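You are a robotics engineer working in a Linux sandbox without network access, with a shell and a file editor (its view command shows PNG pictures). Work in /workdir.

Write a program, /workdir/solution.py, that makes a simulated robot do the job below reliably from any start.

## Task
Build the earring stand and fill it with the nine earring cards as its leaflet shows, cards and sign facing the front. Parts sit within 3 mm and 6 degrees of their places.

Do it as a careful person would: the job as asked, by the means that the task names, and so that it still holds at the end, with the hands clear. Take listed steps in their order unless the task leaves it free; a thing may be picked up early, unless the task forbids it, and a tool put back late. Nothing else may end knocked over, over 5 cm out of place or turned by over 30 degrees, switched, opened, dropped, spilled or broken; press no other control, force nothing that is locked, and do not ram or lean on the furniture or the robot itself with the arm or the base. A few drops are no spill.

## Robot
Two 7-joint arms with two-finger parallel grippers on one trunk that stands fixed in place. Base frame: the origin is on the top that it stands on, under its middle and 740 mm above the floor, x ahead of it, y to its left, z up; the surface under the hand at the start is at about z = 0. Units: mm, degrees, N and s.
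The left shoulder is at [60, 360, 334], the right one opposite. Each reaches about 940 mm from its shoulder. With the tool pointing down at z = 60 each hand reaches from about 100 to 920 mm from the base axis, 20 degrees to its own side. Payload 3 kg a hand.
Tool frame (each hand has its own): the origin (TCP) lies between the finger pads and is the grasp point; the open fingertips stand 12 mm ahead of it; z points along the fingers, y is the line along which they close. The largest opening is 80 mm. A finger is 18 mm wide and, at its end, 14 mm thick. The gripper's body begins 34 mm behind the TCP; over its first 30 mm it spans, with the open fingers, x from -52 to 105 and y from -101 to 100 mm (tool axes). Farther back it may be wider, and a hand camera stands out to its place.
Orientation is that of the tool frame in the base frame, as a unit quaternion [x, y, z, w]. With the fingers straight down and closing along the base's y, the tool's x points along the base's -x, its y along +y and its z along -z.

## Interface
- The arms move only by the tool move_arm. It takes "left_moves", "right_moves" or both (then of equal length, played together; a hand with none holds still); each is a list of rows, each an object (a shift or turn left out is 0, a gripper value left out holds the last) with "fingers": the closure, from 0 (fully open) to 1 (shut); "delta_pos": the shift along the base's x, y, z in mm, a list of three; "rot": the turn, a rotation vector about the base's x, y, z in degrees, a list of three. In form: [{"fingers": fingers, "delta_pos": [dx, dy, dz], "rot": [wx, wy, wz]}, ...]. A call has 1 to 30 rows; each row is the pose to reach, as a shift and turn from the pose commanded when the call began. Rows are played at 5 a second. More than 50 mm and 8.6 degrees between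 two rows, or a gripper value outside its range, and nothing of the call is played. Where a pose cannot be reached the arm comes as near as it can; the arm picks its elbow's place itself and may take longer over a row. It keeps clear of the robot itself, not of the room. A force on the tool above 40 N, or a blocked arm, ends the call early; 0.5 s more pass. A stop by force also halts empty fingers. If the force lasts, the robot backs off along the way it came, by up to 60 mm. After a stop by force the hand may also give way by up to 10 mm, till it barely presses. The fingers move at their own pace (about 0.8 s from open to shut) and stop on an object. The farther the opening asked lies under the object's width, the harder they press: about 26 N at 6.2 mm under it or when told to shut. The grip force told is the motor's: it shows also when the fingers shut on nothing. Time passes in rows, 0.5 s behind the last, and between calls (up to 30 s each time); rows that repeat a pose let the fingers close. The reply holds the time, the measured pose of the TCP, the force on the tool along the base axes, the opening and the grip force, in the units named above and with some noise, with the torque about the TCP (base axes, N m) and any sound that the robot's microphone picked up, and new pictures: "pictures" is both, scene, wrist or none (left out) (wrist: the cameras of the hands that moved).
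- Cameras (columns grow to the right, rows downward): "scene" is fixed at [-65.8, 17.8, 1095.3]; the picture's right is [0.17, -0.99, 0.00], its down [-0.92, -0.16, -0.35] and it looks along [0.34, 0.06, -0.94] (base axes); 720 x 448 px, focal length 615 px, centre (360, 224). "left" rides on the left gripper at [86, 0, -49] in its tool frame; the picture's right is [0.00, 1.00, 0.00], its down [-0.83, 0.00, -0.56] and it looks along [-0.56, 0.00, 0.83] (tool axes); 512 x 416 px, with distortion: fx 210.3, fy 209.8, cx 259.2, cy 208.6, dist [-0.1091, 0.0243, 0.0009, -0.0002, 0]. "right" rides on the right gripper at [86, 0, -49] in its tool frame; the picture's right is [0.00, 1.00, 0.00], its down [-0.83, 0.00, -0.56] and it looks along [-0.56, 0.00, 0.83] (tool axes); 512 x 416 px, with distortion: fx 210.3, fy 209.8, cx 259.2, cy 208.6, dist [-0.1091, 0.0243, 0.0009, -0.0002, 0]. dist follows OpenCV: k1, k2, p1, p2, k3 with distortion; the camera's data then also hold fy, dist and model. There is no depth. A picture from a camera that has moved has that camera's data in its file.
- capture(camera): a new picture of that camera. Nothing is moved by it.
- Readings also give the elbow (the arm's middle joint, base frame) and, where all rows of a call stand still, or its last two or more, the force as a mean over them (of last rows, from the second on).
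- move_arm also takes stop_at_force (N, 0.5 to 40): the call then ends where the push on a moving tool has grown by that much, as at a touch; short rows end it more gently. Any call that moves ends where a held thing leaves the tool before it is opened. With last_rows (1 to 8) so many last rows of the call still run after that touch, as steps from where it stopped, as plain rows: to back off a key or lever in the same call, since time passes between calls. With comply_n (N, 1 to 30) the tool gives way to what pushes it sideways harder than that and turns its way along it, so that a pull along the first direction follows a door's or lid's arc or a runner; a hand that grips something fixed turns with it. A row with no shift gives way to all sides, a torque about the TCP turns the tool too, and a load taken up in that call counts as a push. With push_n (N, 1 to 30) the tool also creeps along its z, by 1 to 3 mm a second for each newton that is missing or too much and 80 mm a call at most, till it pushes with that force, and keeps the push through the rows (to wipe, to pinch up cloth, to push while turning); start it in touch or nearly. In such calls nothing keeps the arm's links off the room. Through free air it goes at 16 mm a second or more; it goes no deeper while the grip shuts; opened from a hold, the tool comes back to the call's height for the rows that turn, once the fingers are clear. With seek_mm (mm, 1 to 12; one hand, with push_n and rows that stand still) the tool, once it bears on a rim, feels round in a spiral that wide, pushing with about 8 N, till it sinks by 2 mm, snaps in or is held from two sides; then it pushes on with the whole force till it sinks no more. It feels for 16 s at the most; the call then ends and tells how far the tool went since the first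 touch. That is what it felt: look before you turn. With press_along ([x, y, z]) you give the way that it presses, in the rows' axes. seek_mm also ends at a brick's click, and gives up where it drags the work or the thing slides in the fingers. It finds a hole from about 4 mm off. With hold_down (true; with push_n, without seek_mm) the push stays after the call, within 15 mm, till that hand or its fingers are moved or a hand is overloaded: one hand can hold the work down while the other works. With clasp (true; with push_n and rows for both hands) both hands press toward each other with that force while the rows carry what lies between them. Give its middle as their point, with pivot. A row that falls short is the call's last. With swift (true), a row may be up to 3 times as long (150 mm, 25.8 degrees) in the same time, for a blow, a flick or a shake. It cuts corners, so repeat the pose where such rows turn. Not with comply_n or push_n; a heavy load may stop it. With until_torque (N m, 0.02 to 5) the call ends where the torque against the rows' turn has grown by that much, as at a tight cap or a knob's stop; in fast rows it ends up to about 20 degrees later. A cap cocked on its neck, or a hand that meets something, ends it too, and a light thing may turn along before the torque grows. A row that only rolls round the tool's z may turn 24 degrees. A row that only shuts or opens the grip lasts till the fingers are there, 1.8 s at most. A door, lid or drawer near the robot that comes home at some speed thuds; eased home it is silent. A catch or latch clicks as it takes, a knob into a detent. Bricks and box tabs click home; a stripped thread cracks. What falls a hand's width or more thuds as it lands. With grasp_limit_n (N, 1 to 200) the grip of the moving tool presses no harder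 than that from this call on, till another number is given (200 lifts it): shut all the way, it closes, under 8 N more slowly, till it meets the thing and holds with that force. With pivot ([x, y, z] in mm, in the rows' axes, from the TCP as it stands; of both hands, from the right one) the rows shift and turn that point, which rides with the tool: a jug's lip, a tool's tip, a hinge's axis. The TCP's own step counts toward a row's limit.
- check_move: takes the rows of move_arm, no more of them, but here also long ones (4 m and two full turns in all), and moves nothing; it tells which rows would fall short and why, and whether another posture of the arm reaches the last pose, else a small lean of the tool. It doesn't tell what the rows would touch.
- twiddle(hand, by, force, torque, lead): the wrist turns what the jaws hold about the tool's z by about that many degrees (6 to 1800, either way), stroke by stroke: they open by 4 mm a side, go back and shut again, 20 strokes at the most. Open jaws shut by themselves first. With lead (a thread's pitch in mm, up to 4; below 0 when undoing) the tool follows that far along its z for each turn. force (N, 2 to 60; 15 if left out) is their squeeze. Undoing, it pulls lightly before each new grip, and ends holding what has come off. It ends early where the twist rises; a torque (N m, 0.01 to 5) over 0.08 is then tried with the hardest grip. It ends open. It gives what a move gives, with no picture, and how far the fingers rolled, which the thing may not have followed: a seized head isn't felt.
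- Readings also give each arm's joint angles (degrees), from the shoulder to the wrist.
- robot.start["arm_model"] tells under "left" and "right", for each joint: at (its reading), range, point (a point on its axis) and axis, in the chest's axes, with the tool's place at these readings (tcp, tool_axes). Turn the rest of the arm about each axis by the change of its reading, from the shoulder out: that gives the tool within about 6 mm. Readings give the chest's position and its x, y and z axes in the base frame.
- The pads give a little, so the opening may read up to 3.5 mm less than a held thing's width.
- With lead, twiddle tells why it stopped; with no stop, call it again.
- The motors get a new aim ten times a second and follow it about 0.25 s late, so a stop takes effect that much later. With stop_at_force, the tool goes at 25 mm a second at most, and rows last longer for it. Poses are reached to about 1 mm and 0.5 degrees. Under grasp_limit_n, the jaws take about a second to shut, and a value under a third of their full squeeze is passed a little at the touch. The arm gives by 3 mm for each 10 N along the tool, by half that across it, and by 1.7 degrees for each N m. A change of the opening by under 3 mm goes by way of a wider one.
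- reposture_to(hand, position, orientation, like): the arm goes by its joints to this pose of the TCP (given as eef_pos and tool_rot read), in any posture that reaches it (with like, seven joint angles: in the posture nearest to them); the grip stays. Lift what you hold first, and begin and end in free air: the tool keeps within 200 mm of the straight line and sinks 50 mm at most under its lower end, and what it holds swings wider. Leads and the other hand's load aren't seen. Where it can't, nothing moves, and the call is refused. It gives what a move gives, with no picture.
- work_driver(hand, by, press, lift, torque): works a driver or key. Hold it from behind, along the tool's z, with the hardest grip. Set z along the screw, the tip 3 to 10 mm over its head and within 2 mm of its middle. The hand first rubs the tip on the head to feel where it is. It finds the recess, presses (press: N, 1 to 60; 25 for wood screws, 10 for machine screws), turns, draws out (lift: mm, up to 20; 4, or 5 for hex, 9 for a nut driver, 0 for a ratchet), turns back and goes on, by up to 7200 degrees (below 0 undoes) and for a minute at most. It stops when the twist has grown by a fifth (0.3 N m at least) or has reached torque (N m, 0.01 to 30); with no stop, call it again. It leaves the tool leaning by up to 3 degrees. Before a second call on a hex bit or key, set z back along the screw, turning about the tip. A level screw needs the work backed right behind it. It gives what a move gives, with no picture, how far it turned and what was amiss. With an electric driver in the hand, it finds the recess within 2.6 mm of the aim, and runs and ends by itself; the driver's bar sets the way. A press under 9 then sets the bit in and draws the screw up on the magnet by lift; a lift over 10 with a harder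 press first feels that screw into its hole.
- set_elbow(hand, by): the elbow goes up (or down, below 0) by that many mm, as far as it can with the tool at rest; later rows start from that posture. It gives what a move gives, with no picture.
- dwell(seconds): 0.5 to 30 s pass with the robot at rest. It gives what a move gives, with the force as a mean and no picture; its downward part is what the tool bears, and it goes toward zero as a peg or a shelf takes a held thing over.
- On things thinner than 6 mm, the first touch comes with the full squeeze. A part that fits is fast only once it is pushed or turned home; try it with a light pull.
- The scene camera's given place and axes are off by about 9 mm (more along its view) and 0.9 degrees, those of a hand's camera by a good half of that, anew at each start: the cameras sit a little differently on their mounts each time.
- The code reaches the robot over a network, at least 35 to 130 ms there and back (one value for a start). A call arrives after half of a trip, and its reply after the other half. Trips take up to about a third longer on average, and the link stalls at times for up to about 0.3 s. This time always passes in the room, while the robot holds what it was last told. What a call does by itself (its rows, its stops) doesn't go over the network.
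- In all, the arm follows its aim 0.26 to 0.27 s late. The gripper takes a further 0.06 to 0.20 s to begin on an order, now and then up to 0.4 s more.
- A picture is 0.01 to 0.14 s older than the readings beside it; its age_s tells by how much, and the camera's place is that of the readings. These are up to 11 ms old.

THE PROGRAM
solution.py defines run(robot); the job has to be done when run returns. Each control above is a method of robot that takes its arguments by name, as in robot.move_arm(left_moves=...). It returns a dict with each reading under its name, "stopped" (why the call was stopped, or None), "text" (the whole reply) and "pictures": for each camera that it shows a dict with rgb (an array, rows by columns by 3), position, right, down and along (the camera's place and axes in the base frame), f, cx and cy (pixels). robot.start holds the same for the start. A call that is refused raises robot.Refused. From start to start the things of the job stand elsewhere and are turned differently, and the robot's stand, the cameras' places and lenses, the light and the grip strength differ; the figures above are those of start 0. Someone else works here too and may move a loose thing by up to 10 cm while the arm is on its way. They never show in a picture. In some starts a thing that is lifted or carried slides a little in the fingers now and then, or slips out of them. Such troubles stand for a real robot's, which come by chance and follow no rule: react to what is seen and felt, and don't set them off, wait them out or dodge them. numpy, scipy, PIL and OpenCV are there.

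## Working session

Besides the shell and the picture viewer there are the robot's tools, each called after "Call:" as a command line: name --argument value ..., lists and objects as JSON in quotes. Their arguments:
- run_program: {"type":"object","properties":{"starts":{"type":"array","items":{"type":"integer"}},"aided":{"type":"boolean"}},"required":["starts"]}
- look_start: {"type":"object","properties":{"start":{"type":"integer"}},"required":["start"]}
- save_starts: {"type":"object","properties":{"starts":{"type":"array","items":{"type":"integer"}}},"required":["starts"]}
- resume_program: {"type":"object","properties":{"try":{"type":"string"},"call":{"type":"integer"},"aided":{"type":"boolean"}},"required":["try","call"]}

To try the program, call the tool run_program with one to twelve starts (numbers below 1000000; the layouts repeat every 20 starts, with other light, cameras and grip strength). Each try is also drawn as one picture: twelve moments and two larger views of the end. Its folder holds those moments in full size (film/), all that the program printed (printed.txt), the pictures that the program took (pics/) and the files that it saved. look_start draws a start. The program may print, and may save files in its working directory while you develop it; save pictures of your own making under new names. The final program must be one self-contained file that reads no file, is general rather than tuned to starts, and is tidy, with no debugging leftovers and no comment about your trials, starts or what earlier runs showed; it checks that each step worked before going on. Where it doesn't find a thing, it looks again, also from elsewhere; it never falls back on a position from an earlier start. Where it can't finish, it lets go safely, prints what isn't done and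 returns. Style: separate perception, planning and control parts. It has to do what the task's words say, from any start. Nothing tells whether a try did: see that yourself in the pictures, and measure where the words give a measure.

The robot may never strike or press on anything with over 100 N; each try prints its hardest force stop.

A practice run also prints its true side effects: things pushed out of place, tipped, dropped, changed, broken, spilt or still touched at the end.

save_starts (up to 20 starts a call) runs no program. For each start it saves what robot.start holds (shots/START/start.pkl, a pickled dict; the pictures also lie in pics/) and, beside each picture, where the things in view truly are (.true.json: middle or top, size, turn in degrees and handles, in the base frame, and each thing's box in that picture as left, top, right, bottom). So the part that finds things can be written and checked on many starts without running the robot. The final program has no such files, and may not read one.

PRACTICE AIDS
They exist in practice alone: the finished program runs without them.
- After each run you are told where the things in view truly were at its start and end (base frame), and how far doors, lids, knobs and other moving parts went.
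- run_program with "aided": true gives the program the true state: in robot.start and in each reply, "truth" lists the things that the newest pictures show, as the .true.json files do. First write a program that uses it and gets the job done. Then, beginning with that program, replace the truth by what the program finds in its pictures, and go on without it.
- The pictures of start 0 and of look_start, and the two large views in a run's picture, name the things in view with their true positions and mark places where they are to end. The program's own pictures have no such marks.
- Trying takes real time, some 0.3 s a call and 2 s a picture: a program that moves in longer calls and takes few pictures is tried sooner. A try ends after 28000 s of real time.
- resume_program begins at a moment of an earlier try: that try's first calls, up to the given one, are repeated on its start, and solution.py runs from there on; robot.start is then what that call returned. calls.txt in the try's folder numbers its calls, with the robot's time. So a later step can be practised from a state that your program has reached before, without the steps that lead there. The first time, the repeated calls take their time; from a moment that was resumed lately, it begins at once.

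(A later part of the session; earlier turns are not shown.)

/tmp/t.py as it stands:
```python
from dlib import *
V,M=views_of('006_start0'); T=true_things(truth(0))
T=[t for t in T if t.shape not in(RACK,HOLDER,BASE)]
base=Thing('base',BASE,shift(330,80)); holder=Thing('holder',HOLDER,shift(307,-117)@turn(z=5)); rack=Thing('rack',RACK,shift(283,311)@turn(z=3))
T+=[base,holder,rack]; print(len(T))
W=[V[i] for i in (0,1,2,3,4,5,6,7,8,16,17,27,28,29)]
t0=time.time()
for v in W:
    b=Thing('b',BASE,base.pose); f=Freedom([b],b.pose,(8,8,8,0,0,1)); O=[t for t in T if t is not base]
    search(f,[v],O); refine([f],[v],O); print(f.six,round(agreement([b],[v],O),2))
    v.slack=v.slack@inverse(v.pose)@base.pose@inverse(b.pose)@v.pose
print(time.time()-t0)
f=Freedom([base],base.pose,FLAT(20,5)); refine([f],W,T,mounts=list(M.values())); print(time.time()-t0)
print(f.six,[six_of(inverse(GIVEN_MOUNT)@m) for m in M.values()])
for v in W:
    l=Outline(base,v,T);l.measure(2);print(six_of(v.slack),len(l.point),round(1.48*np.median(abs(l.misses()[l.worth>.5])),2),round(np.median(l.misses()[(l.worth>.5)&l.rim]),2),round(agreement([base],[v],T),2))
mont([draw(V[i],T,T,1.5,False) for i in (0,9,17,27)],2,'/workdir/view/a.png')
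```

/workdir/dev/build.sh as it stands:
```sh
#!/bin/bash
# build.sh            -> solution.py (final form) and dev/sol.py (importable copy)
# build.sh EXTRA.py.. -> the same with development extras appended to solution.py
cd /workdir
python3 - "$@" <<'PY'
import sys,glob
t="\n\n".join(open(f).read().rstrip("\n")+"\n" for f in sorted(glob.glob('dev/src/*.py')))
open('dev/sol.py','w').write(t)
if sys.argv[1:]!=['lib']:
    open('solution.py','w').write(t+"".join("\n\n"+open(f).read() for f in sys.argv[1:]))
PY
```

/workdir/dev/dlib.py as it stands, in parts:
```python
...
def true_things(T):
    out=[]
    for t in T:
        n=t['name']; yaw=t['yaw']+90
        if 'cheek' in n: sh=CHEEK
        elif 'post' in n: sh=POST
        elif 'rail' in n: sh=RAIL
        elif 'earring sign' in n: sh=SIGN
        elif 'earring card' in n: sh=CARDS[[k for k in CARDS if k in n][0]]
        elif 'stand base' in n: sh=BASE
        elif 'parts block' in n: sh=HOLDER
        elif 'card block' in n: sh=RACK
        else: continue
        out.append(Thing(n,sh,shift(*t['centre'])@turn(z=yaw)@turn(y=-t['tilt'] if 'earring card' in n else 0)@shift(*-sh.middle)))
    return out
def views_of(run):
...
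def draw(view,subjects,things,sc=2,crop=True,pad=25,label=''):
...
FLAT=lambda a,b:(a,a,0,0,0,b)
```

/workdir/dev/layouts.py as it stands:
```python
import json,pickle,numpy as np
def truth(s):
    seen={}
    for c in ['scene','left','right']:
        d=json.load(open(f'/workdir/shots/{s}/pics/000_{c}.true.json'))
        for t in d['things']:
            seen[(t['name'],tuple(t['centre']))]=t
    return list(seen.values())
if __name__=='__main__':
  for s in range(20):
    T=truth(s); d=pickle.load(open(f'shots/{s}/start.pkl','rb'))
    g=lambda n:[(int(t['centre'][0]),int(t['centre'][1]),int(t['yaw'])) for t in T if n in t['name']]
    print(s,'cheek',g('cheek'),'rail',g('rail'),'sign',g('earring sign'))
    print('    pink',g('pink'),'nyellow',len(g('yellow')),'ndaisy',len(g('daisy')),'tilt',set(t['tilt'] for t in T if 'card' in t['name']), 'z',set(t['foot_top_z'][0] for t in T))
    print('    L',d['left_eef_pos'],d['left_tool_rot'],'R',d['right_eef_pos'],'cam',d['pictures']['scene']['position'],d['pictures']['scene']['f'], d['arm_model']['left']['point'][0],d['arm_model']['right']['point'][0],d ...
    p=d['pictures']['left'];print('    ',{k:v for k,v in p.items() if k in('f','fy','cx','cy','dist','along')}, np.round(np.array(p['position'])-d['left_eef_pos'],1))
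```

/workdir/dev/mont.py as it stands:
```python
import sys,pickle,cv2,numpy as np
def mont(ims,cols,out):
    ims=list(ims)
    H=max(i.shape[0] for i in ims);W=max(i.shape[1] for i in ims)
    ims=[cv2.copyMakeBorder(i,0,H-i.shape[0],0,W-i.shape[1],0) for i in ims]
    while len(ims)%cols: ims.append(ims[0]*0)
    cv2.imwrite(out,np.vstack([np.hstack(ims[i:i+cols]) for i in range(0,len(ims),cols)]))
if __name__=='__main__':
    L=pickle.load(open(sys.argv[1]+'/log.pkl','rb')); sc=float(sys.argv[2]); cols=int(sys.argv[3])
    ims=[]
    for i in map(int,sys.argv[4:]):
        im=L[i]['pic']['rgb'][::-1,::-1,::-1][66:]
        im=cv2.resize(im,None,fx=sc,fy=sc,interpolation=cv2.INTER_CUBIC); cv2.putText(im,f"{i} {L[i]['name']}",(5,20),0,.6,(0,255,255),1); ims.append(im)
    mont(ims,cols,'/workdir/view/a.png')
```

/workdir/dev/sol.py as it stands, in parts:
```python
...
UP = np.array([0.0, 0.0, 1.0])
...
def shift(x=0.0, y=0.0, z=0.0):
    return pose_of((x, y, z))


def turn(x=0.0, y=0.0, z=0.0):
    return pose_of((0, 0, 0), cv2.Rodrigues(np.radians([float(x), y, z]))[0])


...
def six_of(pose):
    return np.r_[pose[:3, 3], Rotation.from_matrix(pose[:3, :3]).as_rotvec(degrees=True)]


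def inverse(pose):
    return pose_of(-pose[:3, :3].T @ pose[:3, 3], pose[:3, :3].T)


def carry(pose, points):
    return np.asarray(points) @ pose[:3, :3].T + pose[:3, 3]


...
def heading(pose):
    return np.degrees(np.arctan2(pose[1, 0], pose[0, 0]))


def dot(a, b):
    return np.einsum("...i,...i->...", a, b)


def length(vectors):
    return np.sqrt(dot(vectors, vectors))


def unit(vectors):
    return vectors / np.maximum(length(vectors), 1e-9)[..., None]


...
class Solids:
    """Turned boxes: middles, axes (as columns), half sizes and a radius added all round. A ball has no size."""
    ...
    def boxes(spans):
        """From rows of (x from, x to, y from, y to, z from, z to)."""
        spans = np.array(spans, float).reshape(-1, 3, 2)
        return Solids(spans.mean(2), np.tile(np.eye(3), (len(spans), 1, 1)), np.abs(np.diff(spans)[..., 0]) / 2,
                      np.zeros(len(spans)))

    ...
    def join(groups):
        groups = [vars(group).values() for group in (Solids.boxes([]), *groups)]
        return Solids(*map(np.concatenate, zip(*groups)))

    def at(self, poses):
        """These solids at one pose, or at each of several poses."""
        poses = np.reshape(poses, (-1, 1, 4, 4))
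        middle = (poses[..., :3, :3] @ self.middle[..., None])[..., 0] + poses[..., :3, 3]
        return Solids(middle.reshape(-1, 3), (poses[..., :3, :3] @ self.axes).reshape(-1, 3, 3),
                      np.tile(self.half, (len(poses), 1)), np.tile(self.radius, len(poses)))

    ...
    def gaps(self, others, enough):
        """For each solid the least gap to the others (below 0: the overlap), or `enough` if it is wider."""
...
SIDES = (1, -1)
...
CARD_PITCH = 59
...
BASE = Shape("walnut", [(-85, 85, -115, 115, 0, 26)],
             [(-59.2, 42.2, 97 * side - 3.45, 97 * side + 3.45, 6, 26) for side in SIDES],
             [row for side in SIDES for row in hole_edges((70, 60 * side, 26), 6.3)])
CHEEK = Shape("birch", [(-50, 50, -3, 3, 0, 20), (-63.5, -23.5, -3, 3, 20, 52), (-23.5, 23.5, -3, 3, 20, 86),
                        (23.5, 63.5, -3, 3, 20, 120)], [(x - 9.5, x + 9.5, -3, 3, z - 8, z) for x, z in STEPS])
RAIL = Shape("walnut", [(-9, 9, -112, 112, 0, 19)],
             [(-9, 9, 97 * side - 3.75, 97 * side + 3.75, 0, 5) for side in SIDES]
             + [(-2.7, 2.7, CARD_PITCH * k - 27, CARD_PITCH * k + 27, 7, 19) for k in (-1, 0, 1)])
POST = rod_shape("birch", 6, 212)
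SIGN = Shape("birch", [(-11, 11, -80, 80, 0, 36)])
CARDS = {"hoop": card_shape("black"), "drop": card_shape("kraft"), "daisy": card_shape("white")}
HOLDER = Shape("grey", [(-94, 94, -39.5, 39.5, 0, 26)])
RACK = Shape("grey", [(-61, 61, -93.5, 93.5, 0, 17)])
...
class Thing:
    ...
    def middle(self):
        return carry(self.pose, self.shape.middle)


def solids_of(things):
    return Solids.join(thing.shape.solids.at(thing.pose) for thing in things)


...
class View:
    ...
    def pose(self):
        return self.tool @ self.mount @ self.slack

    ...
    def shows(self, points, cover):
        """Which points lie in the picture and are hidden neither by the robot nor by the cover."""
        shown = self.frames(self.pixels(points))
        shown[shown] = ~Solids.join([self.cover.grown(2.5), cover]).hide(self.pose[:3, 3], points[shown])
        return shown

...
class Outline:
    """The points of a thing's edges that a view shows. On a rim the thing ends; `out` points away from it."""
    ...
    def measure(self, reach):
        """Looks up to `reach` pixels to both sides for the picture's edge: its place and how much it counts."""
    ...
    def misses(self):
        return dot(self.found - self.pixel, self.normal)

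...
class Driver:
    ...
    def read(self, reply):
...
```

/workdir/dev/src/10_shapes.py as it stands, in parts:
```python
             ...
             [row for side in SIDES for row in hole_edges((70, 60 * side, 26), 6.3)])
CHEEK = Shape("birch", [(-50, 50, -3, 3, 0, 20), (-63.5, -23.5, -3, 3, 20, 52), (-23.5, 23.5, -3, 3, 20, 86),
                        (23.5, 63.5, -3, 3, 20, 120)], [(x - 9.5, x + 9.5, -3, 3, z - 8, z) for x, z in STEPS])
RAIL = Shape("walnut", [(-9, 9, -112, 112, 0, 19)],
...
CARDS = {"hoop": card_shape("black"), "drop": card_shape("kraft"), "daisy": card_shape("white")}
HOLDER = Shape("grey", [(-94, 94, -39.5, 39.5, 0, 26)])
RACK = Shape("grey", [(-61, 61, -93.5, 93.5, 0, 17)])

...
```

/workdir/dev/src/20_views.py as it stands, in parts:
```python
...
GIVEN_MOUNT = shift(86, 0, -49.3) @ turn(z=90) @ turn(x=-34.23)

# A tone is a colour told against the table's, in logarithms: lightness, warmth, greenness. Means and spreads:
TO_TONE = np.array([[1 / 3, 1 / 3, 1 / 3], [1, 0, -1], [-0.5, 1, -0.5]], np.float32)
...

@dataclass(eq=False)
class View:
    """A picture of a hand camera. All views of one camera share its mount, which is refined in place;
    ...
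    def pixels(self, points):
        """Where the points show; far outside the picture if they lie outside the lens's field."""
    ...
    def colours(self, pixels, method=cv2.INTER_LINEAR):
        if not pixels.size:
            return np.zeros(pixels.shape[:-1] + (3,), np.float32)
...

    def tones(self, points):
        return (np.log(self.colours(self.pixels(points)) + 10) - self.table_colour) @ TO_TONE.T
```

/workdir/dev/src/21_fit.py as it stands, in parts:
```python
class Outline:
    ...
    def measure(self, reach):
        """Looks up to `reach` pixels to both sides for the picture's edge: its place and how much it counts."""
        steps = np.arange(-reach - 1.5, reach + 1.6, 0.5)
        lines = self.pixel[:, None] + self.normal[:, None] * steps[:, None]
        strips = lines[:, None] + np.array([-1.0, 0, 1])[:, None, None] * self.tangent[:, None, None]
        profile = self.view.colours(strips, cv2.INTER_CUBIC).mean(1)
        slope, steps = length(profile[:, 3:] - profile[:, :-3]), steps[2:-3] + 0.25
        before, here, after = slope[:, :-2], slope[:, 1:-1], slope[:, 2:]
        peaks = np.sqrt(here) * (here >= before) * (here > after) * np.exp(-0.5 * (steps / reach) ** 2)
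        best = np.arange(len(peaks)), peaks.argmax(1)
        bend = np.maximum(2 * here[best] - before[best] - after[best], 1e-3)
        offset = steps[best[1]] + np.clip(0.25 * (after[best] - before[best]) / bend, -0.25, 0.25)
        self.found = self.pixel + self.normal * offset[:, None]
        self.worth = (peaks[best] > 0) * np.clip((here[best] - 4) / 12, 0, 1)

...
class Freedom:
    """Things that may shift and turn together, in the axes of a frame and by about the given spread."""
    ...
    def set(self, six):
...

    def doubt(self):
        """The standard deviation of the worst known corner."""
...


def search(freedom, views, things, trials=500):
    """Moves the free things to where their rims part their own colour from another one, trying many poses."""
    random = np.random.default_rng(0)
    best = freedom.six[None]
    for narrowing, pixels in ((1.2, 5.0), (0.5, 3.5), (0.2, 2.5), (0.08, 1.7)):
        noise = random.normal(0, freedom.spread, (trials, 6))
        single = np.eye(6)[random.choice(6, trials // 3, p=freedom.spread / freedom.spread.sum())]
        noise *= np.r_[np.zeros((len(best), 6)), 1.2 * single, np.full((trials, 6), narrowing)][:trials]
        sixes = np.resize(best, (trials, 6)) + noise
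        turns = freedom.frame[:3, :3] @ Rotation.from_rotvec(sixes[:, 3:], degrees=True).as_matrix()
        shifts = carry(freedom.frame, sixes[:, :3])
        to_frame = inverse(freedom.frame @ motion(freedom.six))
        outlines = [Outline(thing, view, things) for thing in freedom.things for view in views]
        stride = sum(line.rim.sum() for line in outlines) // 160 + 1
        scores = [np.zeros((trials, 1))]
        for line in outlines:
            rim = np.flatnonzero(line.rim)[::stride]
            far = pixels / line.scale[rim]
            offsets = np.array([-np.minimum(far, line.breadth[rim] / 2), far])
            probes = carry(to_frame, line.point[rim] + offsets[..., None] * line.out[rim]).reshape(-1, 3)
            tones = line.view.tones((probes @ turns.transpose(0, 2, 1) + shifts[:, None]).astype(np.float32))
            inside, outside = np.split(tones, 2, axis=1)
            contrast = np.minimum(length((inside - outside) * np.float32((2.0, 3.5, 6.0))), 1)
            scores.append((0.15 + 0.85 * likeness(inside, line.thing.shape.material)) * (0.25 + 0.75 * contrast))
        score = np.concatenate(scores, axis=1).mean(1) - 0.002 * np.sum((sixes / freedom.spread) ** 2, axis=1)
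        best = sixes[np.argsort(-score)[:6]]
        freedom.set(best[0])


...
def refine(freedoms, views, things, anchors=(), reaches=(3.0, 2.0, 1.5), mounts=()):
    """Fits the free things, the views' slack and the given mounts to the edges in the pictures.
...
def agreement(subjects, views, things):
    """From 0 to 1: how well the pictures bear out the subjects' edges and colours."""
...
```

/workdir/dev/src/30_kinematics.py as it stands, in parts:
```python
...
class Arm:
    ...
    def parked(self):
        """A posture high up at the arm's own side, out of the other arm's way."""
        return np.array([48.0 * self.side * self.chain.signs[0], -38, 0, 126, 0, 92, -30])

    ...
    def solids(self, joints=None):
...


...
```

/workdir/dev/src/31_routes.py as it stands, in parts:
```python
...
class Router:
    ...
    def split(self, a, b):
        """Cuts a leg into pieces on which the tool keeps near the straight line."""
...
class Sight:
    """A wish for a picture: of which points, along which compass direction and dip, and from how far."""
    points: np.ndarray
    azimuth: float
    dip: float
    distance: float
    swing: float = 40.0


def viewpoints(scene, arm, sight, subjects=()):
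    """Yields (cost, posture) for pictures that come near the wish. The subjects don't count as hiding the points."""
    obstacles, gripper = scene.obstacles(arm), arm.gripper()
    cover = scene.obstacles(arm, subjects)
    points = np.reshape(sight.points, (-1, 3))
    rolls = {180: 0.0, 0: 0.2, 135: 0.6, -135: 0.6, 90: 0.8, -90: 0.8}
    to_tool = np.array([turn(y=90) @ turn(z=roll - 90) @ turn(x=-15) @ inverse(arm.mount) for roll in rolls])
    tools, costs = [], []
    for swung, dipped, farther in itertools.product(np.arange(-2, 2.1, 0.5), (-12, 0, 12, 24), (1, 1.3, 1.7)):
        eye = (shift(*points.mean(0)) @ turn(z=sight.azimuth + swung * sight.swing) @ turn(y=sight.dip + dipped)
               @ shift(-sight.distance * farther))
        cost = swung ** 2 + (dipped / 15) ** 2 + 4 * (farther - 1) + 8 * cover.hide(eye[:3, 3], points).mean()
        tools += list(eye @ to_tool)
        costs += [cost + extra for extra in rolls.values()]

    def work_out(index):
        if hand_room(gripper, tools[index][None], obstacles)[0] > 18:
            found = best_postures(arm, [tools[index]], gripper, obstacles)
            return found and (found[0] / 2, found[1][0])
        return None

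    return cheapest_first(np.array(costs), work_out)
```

```bash
cd /workdir; python3 - <<'EOF'
s=open('/workdir/dev/src/20_views.py').read()
a=s.index('# A tone is'); b=s.index('@dataclass(eq=False)\nclass View')
s=s[:a]+'''# A tone is a colour told against the table's, in logarithms: lightness, warmth and greenness.
# Each material has a spread, and a tone in the light and one in the shade.
TO_TONE = np.array([[1 / 3, 1 / 3, 1 / 3], [1, 0, -1], [-0.5, 1, -0.5]], np.float32)
MATERIALS = {
    "table": ((0.22, 0.06, 0.03), (-0.05, 0.01, 0.0), (-0.45, 0.03, 0.0)),
    "walnut": ((0.30, 0.11, 0.03), (-0.80, 0.64, -0.035), (-1.40, 0.47, -0.04)),
    "birch": ((0.30, 0.12, 0.03), (-0.15, 0.64, 0.04), (-0.75, 0.53, 0.025)),
    "grey": ((0.30, 0.07, 0.035), (-0.85, 0.20, -0.015), (-1.40, 0.17, -0.02)),
    "black": ((0.30, 0.10, 0.045), (-1.35, 0.23, -0.01), (-1.85, 0.25, -0.01)),
    "kraft": ((0.30, 0.14, 0.035), (-0.50, 0.68, 0.03), (-1.15, 0.66, 0.02)),
    "white": ((0.30, 0.08, 0.03), (0.10, 0.29, 0.0), (-0.55, 0.30, 0.0)),
}


def likeness(tones, material):
    """Near 1 where a tone may be that material's, near 0 where not."""
    spread, *means = np.float32(MATERIALS[material])
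    lit, shaded = ((tones - mean) / spread for mean in means)
    return 1 / (1 + (np.minimum(dot(lit, lit), dot(shaded, shaded)) / 2.5) ** 3)


'''+s[b:]
open('/workdir/dev/src/20_views.py','w').write(s)
s=open('/workdir/dev/src/21_fit.py').read()
s=s.replace("far = pixels / line.scale[rim]","far = random.uniform(1.2, pixels, len(rim)) / line.scale[rim]")
s=s.replace("((1.2, 5.0), (0.5, 3.5), (0.2, 2.5), (0.08, 1.7))","((1.2, 12.0), (0.5, 8.0), (0.25, 5.0), (0.12, 3.5), (0.06, 2.5))")
s=s.replace("def search(freedom, views, things, trials=500):","def search(freedom, views, things, random, trials=450):").replace("    random = np.random.default_rng(0)\n    best","    best")
s+='''

def locate(freedom, views, things, anchors=(), attempts=3):
    """Finds the free things near where they are thought to be, and returns the agreement."""
    slacks, results = [view.slack for view in views], []
    for attempt in range(attempts):
        freedom.set(np.zeros(6))
        search(freedom, views, things, np.random.default_rng(attempt))
        refine([freedom], views, things, anchors)
        results.append((agreement(freedom.things, views, things), freedom.six, [view.slack for view in views]))
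        for view, slack in zip(views, slacks):
            view.slack = slack
        if results[-1][0] > 0.8:
            break
    agreed, six, slacks = max(results, key=lambda result: result[0])
    freedom.set(six)
    for view, slack in zip(views, slacks):
        view.slack = slack
    return agreed
'''
open('/workdir/dev/src/21_fit.py','w').write(s)
EOF
dev/build.sh lib; sed -i 's/search(f,\[v\],O); refine(\[f\],\[v\],O)/locate(f,[v],O,attempts=1)/; s/^mont.*//' /tmp/t.py; cat >> /tmp/t.py <<'EOF'
# joint refinement and a benchmark of locate
F=[Freedom([t],t.pose,FLAT(2,2) if t.shape not in CARDS.values() else (1,1,1,1,3,1)) for t in T]
W=V[:19]+V[26:]
refine(F,W,T,mounts=list(M.values()),reaches=(3,2,2,1.5))
print([six_of(inverse(GIVEN_MOUNT)@m) for m in M.values()])
for f in F: print(f.things[0].name,f.six,round(agreement(f.things,W,T),2))
print(np.std([six_of(v.slack) for v in W],axis=0))
pickle.dump((M,[t.pose for t in T],[v.slack for v in V]),open('/workdir/dev/cal6.pkl','wb'))
EOF
dev/py /tmp/t.py
```

```text
19
[ 1.86  1.98 -0.52 -0.    0.   -0.09] 0.97
[ 2.43  2.44 -0.34 -0.    0.   -0.13] 0.96
[ 2.11 -2.02 -0.17  0.    0.   -0.15] 0.97
[ 2.11 -2.25 -0.25 -0.   -0.   -0.15] 0.95
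[-1.68 -2.56 -0.13  0.    0.   -0.2 ] 0.95
[ 1.97 -1.7   0.43 -0.    0.   -0.25] 0.88
[ 2.21  1.73  1.02 -0.    0.   -0.18] 0.96
[ 1.75  2.19  0.21 -0.   -0.   -0.13] 0.97
[-1.21  2.72  0.08 -0.   -0.   -0.17] 0.97
[ 0.77 -2.97 -1.28 -0.    0.   -0.09] 0.96
[ 2.82 -0.91  1.24 -0.    0.   -0.26] 0.94
[ -6.98   3.68 -10.04   0.     0.     0.03] 0.67
[ -4.17  -4.29 -10.77   0.     0.     0.06] 0.68
[-3.31 -5.07 -9.63 -0.   -0.    0.15] 0.92
0.8700544834136963
0.9746394157409668
[ 0.05  0.06 -0.   -0.   -0.   -0.04] [array([-2.95, -1.92, -0.41,  0.  ,  0.21, -0.09]), array([ -3.15,   5.3 , -10.54,  -0.21,  -0.12,   0.07])]
[-0.08  0.04 -0.07 -0.01 -0.01  0.  ] 216 0.25 -0.02 0.97
[-0.15 -0.26 -0.01  0.03 -0.02 -0.  ] 209 0.22 0.05 0.96
[ 0.08 -0.08  0.24  0.01  0.01 -0.02] 209 0.31 0.05 0.97
[ 0.03 -0.2  -0.02  0.04 -0.   -0.  ] 126 0.39 -0.2 0.95
[-0.04  0.02 -0.09 -0.01 -0.   -0.01] 198 0.2 -0.0 0.96
[-0.    0.17 -0.12  0.02  0.01 -0.02] 260 0.26 -0.09 0.88
[ 0.04 -0.07 -0.1  -0.    0.01  0.01] 252 0.23 -0.03 0.97
[ 0.15  0.09  0.12 -0.    0.02  0.02] 229 0.39 0.03 0.97
[-0.09  0.14  0.07 -0.02 -0.   -0.01] 224 0.24 -0.01 0.97
[-0.03 -0.08 -0.26 -0.01 -0.    0.  ] 194 0.28 -0.15 0.97
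[ 0.08  0.21  0.22 -0.04 -0.    0.01] 113 0.29 0.1 0.94
[-0.16 -0.04 -0.02  0.01 -0.03  0.01] 212 0.21 -0.08 0.7
[ 0.03  0.01 -0.01  0.    0.01 -0.  ] 102 0.25 -0.12 0.88
[ 0.12  0.05 -0.02 -0.01  0.02 -0.  ] 81 0.19 -0.06 0.94
[array([-3.11, -2.26, -0.27, -0.08,  0.23, -0.12]), array([ -3.18,   5.48, -10.64,  -0.17,  -0.17,   0.03])]
stepped cheek [-0.76 -0.16  0.    0.   -0.    0.06] 0.81
sign post [-0.06 -0.41  0.    0.    0.   -0.04] 0.97
stepped cheek [ 0.09 -0.09  0.   -0.   -0.    0.03] 0.84
sign post [-0.16 -0.19 -0.   -0.   -0.   -0.34] 0.94
slotted rail [-0.52  0.13 -0.   -0.    0.    0.29] 0.8
slotted rail [-0.62 -0.33 -0.    0.    0.    0.32] 0.87
slotted rail [-0.4   0.13 -0.   -0.    0.    0.36] 0.91
earring sign [ 0.27  0.95  0.    0.   -0.   -0.33] 0.93
pink drop earring card [ 0.36  0.57 -0.72  0.44  1.31 -0.21] 0.83
daisy earring card [ 1.49  0.47  1.06  0.21  0.08 -0.09] 0.89
pink drop earring card [ 1.12 -0.16  1.11  0.12 -0.39 -0.14] 0.83
daisy earring card [0.98 0.75 1.03 0.35 0.27 0.06] 0.91
yellow hoop earring card [ 1.14  0.4   0.54 -0.02  0.15  0.11] 0.94
daisy earring card [ 1.94  0.43 -1.73 -0.69 -1.1  -0.03] 0.86
yellow hoop earring card [ 0.53 -0.05 -2.12  0.07  1.   -0.19] 0.84
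pink drop earring card [ 0.95  0.27 -1.65 -0.11 -0.07 -0.2 ] 0.78
base [-0.12 -0.09 -0.   -0.    0.    0.05] 0.95
holder [ 0.6  -0.26  0.   -0.   -0.    0.04] 0.94
rack [ 0.66 -1.45  0.    0.    0.   -0.07] 0.89
[0.15 0.16 0.14 0.03 0.03 0.02]
```

```bash
cd /workdir; cat >> dev/dlib.py <<'EOF'
def face_rows(t,v,T):
    l=Outline(t,v,T)
    if not len(l.point): return []
    l.measure(2.); e=t.shape.edges; rows=[]; m=l.misses()
    for i in np.flatnonzero(l.worth>.5):
        k=np.flatnonzero((length(e.point-l.local[0][i])<1e-6))[0]; r={}
        for n in e.normals[k]:
            a=np.abs(n).argmax()
            key=('xyz'[a]+'+-'[int(n[a]<0)],round(e.point[k][a],2)) if abs(n[a])>.9999 and t.shape is not POST or a==2 else ('r',0)
            r[key]=r.get(key,0)+(dot(n,l.local[2][i])*l.scale[i])*(np.sign(n[a]) if key[0]!='r' else .5 if t.shape is POST else 1)
        rows.append((r,m[i]))
    return rows
def faces(rows):
    keys=sorted({k for r,_ in rows for k in r}); A=np.array([[r.get(k,0) for k in keys] for r,_ in rows]); b=np.array([m for _,m in rows]); x=np.zeros(len(keys))
    for c in(2,1,.5,.5):
        w=1/(1+((b-A@x)/c)**2); H=(A.T*w)@A+np.eye(len(keys))*.3; x=np.linalg.solve(H,(A.T*w)@b)
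    sd=np.sqrt(np.diag(np.linalg.inv(H)))
    print('  '.join(f'{k[0]}{k[1]:g}>{k[1]+d:.2f}' for k,d,s in zip(keys,x,sd) if s<.5))
EOF
cat > /tmp/t2.py <<'EOF'
from dlib import *
V,M=views_of('006_start0'); T=true_things(truth(0))
T=[t for t in T if t.shape not in(RACK,HOLDER,BASE)]
T+=[Thing(n,s,None) for n,s in(('base',BASE),('holder',HOLDER),('rack',RACK))]
M2,P,S=pickle.load(open('/workdir/dev/cal6.pkl','rb'))
for h in M: M[h][:]=M2[h]
for t,p in zip(T,P): t.pose=p
for v,s in zip(V,S): v.slack=s
T.append(Thing('hoop card',CARDS['hoop'],shift(329,254,38)@turn(z=3)@turn(y=-4)@shift(z=-33)))
rack=T[-2]; W=V[:19]+V[26:]; C=[t for t in T if t.shape in CARDS.values()]
for t in C:
    t.pose=shift(*t.middle[:2],38)@turn(z=3)@shift(z=-33)
    f=Freedom([t],t.pose@shift(z=33),(2,1,1,1,5,1)); a=locate(f,W,T,[rack]); print(t.name,six_of(inverse(rack.pose)@t.pose),round(a,2))
for sh in([BASE],[CHEEK],[RAIL],[POST],[SIGN],[HOLDER],[RACK],CARDS.values()):
    faces([r for t in T if t.shape in sh for v in W for r in face_rows(t,v,T)])
mont([draw(V[i],C+[rack],T,2) for i in (10,11,13,14)],2,'/workdir/view/a.png')
EOF
dev/py /tmp/t2.py
```

```text
pink drop earring card [-45.6    0.96   4.77   0.49  -2.76   0.05] 0.82
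daisy earring card [-45.9   59.43   4.75   0.39  -2.59   0.12] 0.88
pink drop earring card [-0.17  0.81  6.97  0.14 -4.29  0.06] 0.83
daisy earring card [-1.06 61.11  6.19  0.73 -3.91  0.2 ] 0.9
yellow hoop earring card [-44.58 -58.25   4.95  -0.33  -4.44   0.34] 0.95
daisy earring card [44.9  60.85  3.86  0.14 -4.91  0.2 ] 0.85
yellow hoop earring card [ -0.48 -57.83   4.     0.14  -2.82  -0.26] 0.87
pink drop earring card [43.66  0.84  3.98 -0.35 -2.29  0.16] 0.84
hoop card [ 46.69 -56.5    5.05   0.02  -4.88  -0.48] 0.82
r0>-0.09  x+-59.2>-59.15  x+85>84.55  x--85>-84.62  x-42.2>41.90  x-76.3>75.43  y+-100.45>-99.16  y+93.55>93.49  y+115>114.92  y--115>-114.43  y--93.55>-92.82  y-100.45>100.55  z+26>26.54  z-0>3.63
x+-56.5>-56.57  x+-9.5>-9.81  x+37.5>37.35  x+63.5>63.73  x--63.5>-63.24  x--37.5>-37.17  x--23.5>-24.80  x-9.5>9.63  x-23.5>22.26  x-56.5>56.12  y+3>3.21  y--3>-2.78  z+44>44.09  z+52>52.06  z+78>78.38  z+86>86.27  z+112>112.25  z+120>120.20
x+-2.7>-1.80  x+9>9.24  x--9>-8.73  x-2.7>2.88  y+-86>-84.05  y+-27>-25.85  y+32>32.65  y+93.25>93.27  y+112>111.80  y--112>-111.94  y--93.25>-93.15  y--32>-32.43  y-27>26.80  y-86>85.95  z+19>18.73  z-0>0.30  z-5>3.08
r0>-0.07
x+11>10.77  x--11>-11.20  y+80>78.91  y--80>-80.59  z+36>36.37  z-0>2.02
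x+94>94.57  x--94>-95.05  y+39.5>40.39  y--39.5>-39.42  z+26>26.03  z-0>0.72
x+61>61.22  x--61>-61.69  y+93.5>94.91  y--93.5>-93.70  z+17>16.26  z-0>1.85
x+0.75>0.72  x--0.75>-0.72  y+25>24.78  y--25>-25.04  z+66>66.25
```

View /workdir/view/a.png

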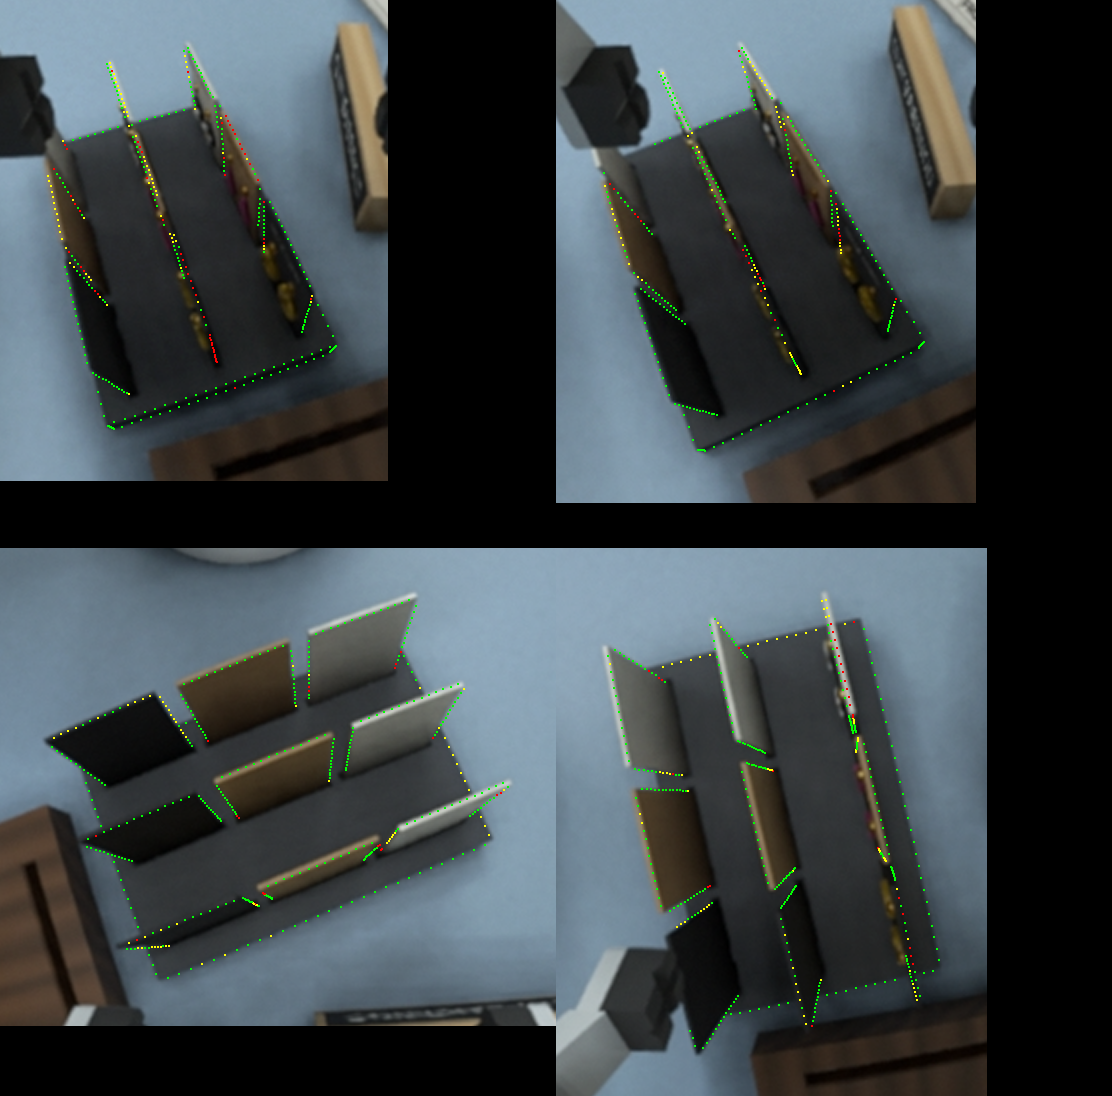

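```bash
cd /workdir; python3 - <<'EOF'
s=open('/workdir/dev/src/20_views.py').read()
s=s.replace('''    def tones(self, points):
        return (np.log(self.colours(self.pixels(points)) + 10) - self.table_colour) @ TO_TONE.T
''','''    def tones_of(self, colours):
        return (np.log(colours + 10) - self.table_colour) @ TO_TONE.T

    def tones(self, points):
        return self.tones_of(self.colours(self.pixels(points)))
''')
open('/workdir/dev/src/20_views.py','w').write(s)
s=open('/workdir/dev/src/21_fit.py').read()
s=s.replace('''        slope, steps = length(profile[:, 3:] - profile[:, :-3]), steps[2:-3] + 0.25
''','''        slope = length((profile[:, 3:] - profile[:, :-3]) @ TO_TONE.T * (1.7, CHROMA, CHROMA))
        steps = steps[2:-3] + 0.25
''').replace('''        best = np.arange(len(peaks)), peaks.argmax(1)
''','''        own = likeness(self.view.tones_of(profile[self.rim]), self.thing.shape.material)
        peaks[self.rim] *= 1 + POL * (own[:, :-5] - own[:, 5:])
        best = np.arange(len(peaks)), peaks.argmax(1)
''')
s="CHROMA=1.5\nPOL=0.7\n"+s
open('/workdir/dev/src/21_fit.py','w').write(s)
s=open('/workdir/dev/src/10_shapes.py').read()
s=s.replace("(-63.5, -23.5, -3, 3, 20, 52), (-23.5, 23.5, -3, 3, 20, 86)","(-63.5, -24.7, -3, 3, 20, 52), (-24.7, 22.3, -3, 3, 20, 86)").replace("(23.5, 63.5, -3","(22.3, 63.5, -3")
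s=s.replace("(-94, 94, -39.5, 39.5, 0, 26)","(-95, 95, -40, 40, 0, 26)").replace("(-61, 61, -93.5, 93.5, 0, 17)","(-61.5, 61.5, -94.3, 94.3, 0, 17)")
open('/workdir/dev/src/10_shapes.py','w').write(s)
EOF
dev/build.sh lib; cat > /tmp/t2.py <<'EOF'
from dlib import *
for sol.CHROMA,sol.POL in((.7,0),(.7,.7),(1.5,.7),(2.5,.7),(4,.7)):
    V,M=views_of('006_start0'); T=true_things(truth(0))
    T=[t for t in T if t.shape not in(RACK,HOLDER,BASE)]
    T+=[Thing(n,s,None) for n,s in(('base',BASE),('holder',HOLDER),('rack',RACK))]
    M2,P,S=pickle.load(open('/workdir/dev/cal6.pkl','rb'))
    for h in M: M[h][:]=M2[h]
    for t,p in zip(T,P): t.pose=p
    for v,s in zip(V,S): v.slack=s
    T.append(Thing('hoop card',CARDS['hoop'],shift(329,254,38)@turn(z=3)@turn(y=-4)@shift(z=-33)))
    rack=T[-2]; W=V[:19]+V[26:]; C=[t for t in T if t.shape in CARDS.values()]
    refine([Freedom([t],t.pose,FLAT(2,2)) for t in T if t not in C],W,T,mounts=list(M.values()))
    print(sol.CHROMA,sol.POL,[six_of(inverse(GIVEN_MOUNT)@m) for m in M.values()],np.std([six_of(v.slack) for v in W],axis=0))
    E=[]
    for t in C:
        p=carry(inverse(rack.pose),t.middle); t.pose=rack.pose@shift(45*round(p[0]/45)+.45,59*round(p[1]/59),5)@turn(y=-4.3)
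        f=Freedom([t],t.pose@shift(z=50),(2,1,1,1,5,1)); a=locate(f,W,T,[rack]); E.append(f.six)
    print('  cards',np.mean(E,0),np.std(E,0))
    out=[]
    for sh in(BASE,CHEEK,RAIL,POST,SIGN,HOLDER,RACK):
        m=np.array([r[1] for t in T if t.shape is sh for v in W for r in face_rows(t,v,T)]); out.append((np.median(abs(m))*1.48,np.mean(abs(m)>1)))
    print('  ',*np.array(out).T, six_of(T[-4].pose))
EOF
dev/py /tmp/t2.py
```

```text
0.7 0 [array([-2.96, -2.19, -0.38, -0.07,  0.21, -0.11]), array([ -3.34,   5.39, -11.02,  -0.18,  -0.18,   0.08])] [0.18 0.2  0.17 0.04 0.04 0.02]
  cards [0.05 0.39 0.05 0.14 0.16 0.02] [0.55 0.63 1.04 0.16 0.96 0.28]
   [0.45 0.51 0.78 0.42 0.76 0.54 0.31] [0.1  0.08 0.19 0.05 0.23 0.09 0.07] [330.05  80.13  -0.    -0.    -0.    -0.01]
0.7 0.7 [array([-2.97, -2.18, -0.38, -0.07,  0.21, -0.11]), array([ -3.34,   5.39, -11.02,  -0.18,  -0.18,   0.07])] [0.18 0.2  0.17 0.04 0.04 0.02]
  cards [0.12 0.36 0.61 0.11 0.28 0.04] [0.46 0.64 1.26 0.19 0.92 0.3 ]
   [0.45 0.51 0.78 0.41 0.78 0.53 0.3 ] [0.1  0.08 0.2  0.04 0.23 0.09 0.07] [330.04  80.14  -0.    -0.    -0.    -0.01]
1.5 0.7 [array([-2.98, -2.19, -0.39, -0.07,  0.22, -0.11]), array([ -3.32,   5.42, -11.06,  -0.18,  -0.18,   0.07])] [0.19 0.2  0.17 0.04 0.04 0.02]
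  cards [0.08 0.38 0.7  0.04 0.1  0.05] [0.41 0.59 1.34 0.16 0.72 0.3 ]
   [0.46 0.5  0.8  0.37 0.74 0.54 0.3 ] [0.09 0.07 0.21 0.03 0.22 0.09 0.07] [330.04  80.14  -0.    -0.    -0.    -0.01]
2.5 0.7 [array([-2.96, -2.18, -0.42, -0.06,  0.21, -0.11]), array([ -3.29,   5.44, -11.1 ,  -0.17,  -0.18,   0.06])] [0.19 0.21 0.18 0.04 0.04 0.03]
  cards [ 0.04  0.41  1.16 -0.03 -0.02  0.08] [0.37 0.51 1.3  0.2  0.67 0.28]
   [0.46 0.5  0.81 0.38 0.74 0.54 0.3 ] [0.09 0.07 0.22 0.03 0.21 0.09 0.07] [330.03  80.15  -0.    -0.    -0.    -0.01]
4 0.7 [array([-2.94, -2.17, -0.44, -0.06,  0.21, -0.12]), array([ -3.27,   5.45, -11.15,  -0.17,  -0.19,   0.06])] [0.2  0.21 0.18 0.04 0.04 0.03]
  cards [ 0.09  0.4   1.26 -0.04 -0.02  0.08] [0.37 0.5  1.27 0.21 0.7  0.28]
   [0.46 0.51 0.85 0.4  0.73 0.56 0.3 ] [0.1  0.07 0.24 0.04 0.21 0.09 0.07] [330.03  80.16  -0.    -0.    -0.    -0.01]
```

```bash
cd /workdir; df -h . | tail -1; python3 - <<'EOF'
s=open('/workdir/dev/src/21_fit.py').read()
s=s.replace("CHROMA=1.5\nPOL=0.7\n","").replace("(1.7, CHROMA, CHROMA)","(1.7, 1.5, 1.5)").replace("POL","0.7")
open('/workdir/dev/src/21_fit.py','w').write(s)
s=open('/workdir/dev/src/31_routes.py').read()
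s=s.replace('''    swing: float = 40.0
''','''    swing: float = 30.0
    roll: float = 180.0
    roll_cost: float = 0.3
''').replace('''along which compass direction and dip, and from how far."""''','''along which compass direction and dip, and from how far.
    `swing` tells how freely the direction may differ, `roll_cost` how firm the wish for the camera's roll is."""''')
s=s.replace("rolls = {180: 0.0, 0: 0.2, 135: 0.6, -135: 0.6, 90: 0.8, -90: 0.8}","rolls = {sight.roll + off: sight.roll_cost * abs(off) / 90 for off in range(-135, 181, 45)}")
open('/workdir/dev/src/31_routes.py','w').write(s)
s=open('/workdir/dev/src/30_kinematics.py').read()
s=s.replace("[48.0 * self.side * self.chain.signs[0], -38, 0, 126, 0, 92, -30]","[40.0 * self.side * self.chain.signs[0], -40, 0, 122, 0, 98, -30]")
open('/workdir/dev/src/30_kinematics.py','w').write(s)
EOF
cat > dev/src/22_find.py <<'EOF'
def on_table(shift_by, turn_by):
    """The spread of a thing that stays flat on the table."""
    return np.array([shift_by, shift_by, 0, 0, 0, turn_by], float)


def best_views(views, points, count=3):
    """Those views that show the points largest."""
    sizes = [view.shows(points, Solids.boxes([])).mean() / length(view.pose[:3, 3] - points.mean(0)) for view in views]
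    return [views[k] for k in np.argsort(sizes)[::-1][:count] if sizes[k] > 0]


class Chart:
    """A stretch of the table as seen from straight above, put together from several views."""
    CELL = 3.0

    def __init__(self, views, low=(60, -800), high=(800, 1000)):
        self.views = views
        self.grid = np.stack(np.meshgrid(*map(np.arange, low, high, [self.CELL] * 2), [0.0], indexing="ij"), -1)[:, :, 0]

    def layer(self, materials, height):
        """For each cell at that height: how much it looks like one of the materials."""
        points = (self.grid + height * UP).astype(np.float32)
        coarse = points[2::4, 2::4]
        total, weights = 0, 1e-6
        for view in self.views:
            rays = view.pose[:3, 3] - coarse
            shown = view.shows(coarse.reshape(-1, 3), Solids.boxes([])).reshape(coarse.shape[:2])
            weight = cv2.resize(shown * unit(rays)[..., 2] ** 4 * 300 / length(rays), points.shape[1::-1])
            tones = view.tones(points)
            total = total + weight * np.max([likeness(tones, material) for material in materials], axis=0)
            weights = weights + weight
        return (total / weights).astype(np.float32)

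    def spots(self, shape, attitude=None, floor=0.0, also=()):
        """Yields the poses at which the shape may lie in that attitude, the likeliest first."""
        centred = (shift() if attitude is None else attitude) @ shift(*-shape.middle)
        half = np.abs(carry(centred, shape.corners)).max(0)
        layer = self.layer((shape.material, *also), floor + half[2])
        gap = 3 + 0.5 * half[2]
        reach = int((length(half[:2]) + gap + 15) / self.CELL)
        cells = np.moveaxis(np.mgrid[-reach:reach + 1, -reach:reach + 1], 0, -1) * self.CELL
        scores, yaws = np.zeros_like(layer), np.zeros_like(layer)
        for yaw in range(-90, 90, 4):
            outside = (np.abs(cells @ turn(z=yaw)[:2, :2]) - half[:2]).max(-1)
            inner, ring = outside < 1, (outside > gap) & (outside < gap + 12)
            score = cv2.filter2D(layer, -1, np.float32(inner / inner.sum() - ring / ring.sum()),
                                 borderType=cv2.BORDER_CONSTANT)
            yaws[score > scores] = yaw
            scores = np.maximum(scores, score)
        while scores.max() > 0.15:
            cell = np.unravel_index(scores.argmax(), scores.shape)
            frame = shift(*self.grid[cell]) @ turn(z=yaws[cell])
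            yield frame @ shift(z=floor + half[2]) @ centred
            scores[(np.abs(carry(inverse(frame), self.grid)) < half + 12).all(-1)] = 0

    def boards(self):
        """The leaflets, as solids: white boards that lean back from a straight foot on the table."""
        white, table = self.layer(["white"], 0), self.layer(["table"], 0)

        def mean_over(layer, start, stop):
            return np.mean([np.roll(layer, -cells, axis=0) for cells in range(start, stop)], axis=0)

        foot = mean_over(table, -6, 0) * mean_over(white, 1, 4) * np.minimum(2 * mean_over(white, 1, 30), 1)
        foot *= (1 - mean_over(table, 1, 30)) ** 2 * (self.grid[..., 0] > 380) * (self.grid[..., 0] < 660)
        feet = self.grid[foot.argmax(0), np.arange(foot.shape[1])][foot.max(0) > 0.25]
        boards = []
        while len(feet):
            frames = [shift(*point) @ turn(z=yaw) for point in feet[::8] for yaw in range(-30, 31, 2)]
            frame = max(frames, key=lambda frame: np.sum(np.abs(carry(inverse(frame), feet)[:, 0]) < 6))
            local = carry(inverse(frame), feet)
            near = np.flatnonzero(np.abs(local[:, 0]) < 9)
            run = max(np.split(near, np.flatnonzero(np.diff(local[near, 1]) > 110) + 1), key=len)
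            if len(run) < 35:
                break
            slope, offset = np.polyfit(local[run, 1], local[run, 0], 1)
            board = Solids.boxes([(-3, 150, local[run[0], 1] - 8, local[run[-1], 1] + 8, 0, 315)])
            boards.append(board.at(frame @ shift(offset) @ turn(z=-np.degrees(slope)) @ turn(y=28)))
            feet = np.delete(feet, np.s_[run[0]:run[-1] + 1], axis=0)
        return Solids.join(boards)


def base_at(pose):
    return [Thing("base", BASE, pose)]


def holder_at(pose):
    return ([Thing("parts block", HOLDER, pose)]
            + [Thing("cheek", CHEEK, pose @ shift(-24, 22 * side, 6)) for side in SIDES]
            + [Thing("post", POST, pose @ shift(76, 22 * side, 6)) for side in SIDES])


def rack_at(pose, views):
    """The card block and its cards, each of the kind that its colour tells."""
    group = [Thing("card block", RACK, pose)]
    for row, column in itertools.product((-1, 0, 1), repeat=2):
        group.append(Thing("card", CARDS["hoop"], pose @ shift(45 * row + 0.4, CARD_PITCH * column, 5) @ turn(y=-4.2)))
    for card in group[1:]:
        points = carry(card.pose, card.shape.inner)
        cover = solids_of(other for other in group if other is not card)
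        votes = dict.fromkeys(CARDS, 0.0)
        for view in views:
            tones = view.tones(points[view.shows(points, cover)])
            facing = abs(dot(unit(view.pose[:3, 3] - card.middle), card.pose[:3, 0]))
            for kind, shape in CARDS.items():
                votes[kind] += facing ** 2 * likeness(tones, shape.material).sum()
        kind = max(votes, key=votes.get)
        card.name, card.shape = f"{kind} card", CARDS[kind]
    return group


def overlaps(thing, things):
    others = solids_of(other for other in things if other is not thing)
    return thing.shape.solids.at(thing.pose).gaps(others, 1).min() < -4


def find(build, spots, views, things, yaws=(0,), most=6):
    """Builds a group of things at each spot in turn. Returns the first that the pictures bear out, or []."""
    for spot in itertools.islice(spots, most):
        results = []
        for yaw in yaws:
            frame = shift(*spot[:2, 3]) @ turn(z=heading(spot))
            group = build(frame @ turn(z=yaw) @ inverse(frame) @ spot)
            near = best_views(views, carry(group[0].pose, group[0].shape.inner))
            if near:
                results.append((locate(Freedom(group, frame, on_table(8, 5)), near, things + group, attempts=2), group))
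        agreed, group = max(results, key=lambda result: result[0], default=(0, []))
        if agreed > 0.55 and not overlaps(group[0], things):
            return group
    return []


def calibrate(base, views, mounts):
    """Finds how the cameras sit on the hands, and where the base is, from views of the base."""
    agreeing = []
    for view in best_views(views, carry(base.pose, BASE.inner), len(views)):
        seen = replace(base)
        freedom = Freedom([seen], seen.pose, (9, 9, 7, 0.4, 0.4, 1.5))
        if locate(freedom, [view], []) > 0.6 and freedom.doubt() < 2.5:
            view.slack = view.slack @ inverse(view.pose) @ base.pose @ inverse(seen.pose) @ view.pose
            agreeing.append(view)
        else:
            view.slack = shift()
    refine([Freedom([base], base.pose, on_table(20, 5))], agreeing, [], mounts=mounts)
    return [view for view in agreeing if agreement([base], [view], []) > 0.55]
EOF
dev/build.sh lib; cat > /tmp/t2.py <<'EOF'
from dlib import *
V,M=views_of('010_start2'); V=V[:4]; t0=time.time()
ch=Chart(V); T=find(base_at,ch.spots(BASE),V,[],(0,180)); print([six_of(t.pose) for t in T],time.time()-t0)
print(len(calibrate(T[0],V,list(M.values()))),six_of(T[0].pose),[six_of(inverse(GIVEN_MOUNT)@m) for m in M.values()])
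T+=find(holder_at,ch.spots(HOLDER),V,T,(0,180))
T+=find(lambda p:rack_at(p,V),ch.spots(RACK,also=['black']),V,T)
sp=ch.spots(RAIL)
for i in range(3): T+=find(lambda p:[Thing('rail',RAIL,p)],sp,V,T)
T+=find(lambda p:[Thing('sign',SIGN,p)],ch.spots(SIGN),V,T)
print(time.time()-t0)
b=ch.boards(); print(b.middle,b.half,time.time()-t0)
for t in T: print(t.name,t.middle,round(heading(t.pose),1),round(agreement([t],V,T),2))
im=np.dstack([ch.layer(['grey'],12),ch.layer(['birch'],18),ch.layer(['walnut'],10)])+.5*ch.layer(['white'],0)[...,None]
cv2.imwrite('/workdir/view/a.png',cv2.resize(im[::-1,::-1]*255,None,fx=2,fy=2))
EOF
dev/py /tmp/t2.py
```

```text
/dev/vda        252G  1.6G   80G   2% /
[array([335.47, 434.12,  -0.  ,   0.  ,  -0.  ,   0.61])] 0.8721613883972168
1 [335.37 434.57  -0.     0.    -0.     0.59] [array([-0.03,  1.44, -5.33,  0.05,  0.23,  0.06]), array([0., 0., 0., 0., 0., 0.])]
6.325753927230835
[[ 666.92 -256.92  104.56]
 [ 647.34  689.53  104.56]] [[ 76.5  218.   157.5 ]
 [ 76.5  219.72 157.5 ]] 6.551985502243042
base [335.37 434.57  13.  ] 0.6 0.8
parts block [249.91 233.79  13.  ] 4.5 0.72
cheek [224.25 253.82  66.  ] 4.5 0.67
cheek [227.73 209.95  66.  ] 4.5 0.65
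post [323.93 261.74 112.  ] 4.5 0.76
post [327.42 217.88 112.  ] 4.5 0.67
card block [229.06 703.98   8.5 ] 14.3 0.97
hoop card [198.12 635.18  37.91] 14.3 0.93
drop card [183.51 692.34  37.91] 14.3 0.86
daisy card [168.9  749.5   37.91] 14.3 0.66
hoop card [241.72 646.32  37.91] 14.3 0.91
drop card [227.11 703.48  37.91] 14.3 0.92
daisy card [212.5  760.65  37.91] 14.3 0.85
hoop card [285.32 657.46  37.91] 14.3 0.86
drop card [270.71 714.63  37.91] 14.3 0.92
daisy card [256.1  771.79  37.91] 14.3 0.79
rail [612.49 187.19   9.5 ] 70.6 0.66
rail [375.41 159.9    9.5 ] -89.9 0.62
rail [553.44 582.92   9.5 ] 4.7 0.7
sign [381.77 721.66  18.  ] -7.0 0.88[ WARN:0@7.416] global loadsave.cpp:1063 imwrite_ Unsupported depth image for selected encoder is fallbacked to CV_8U.
```

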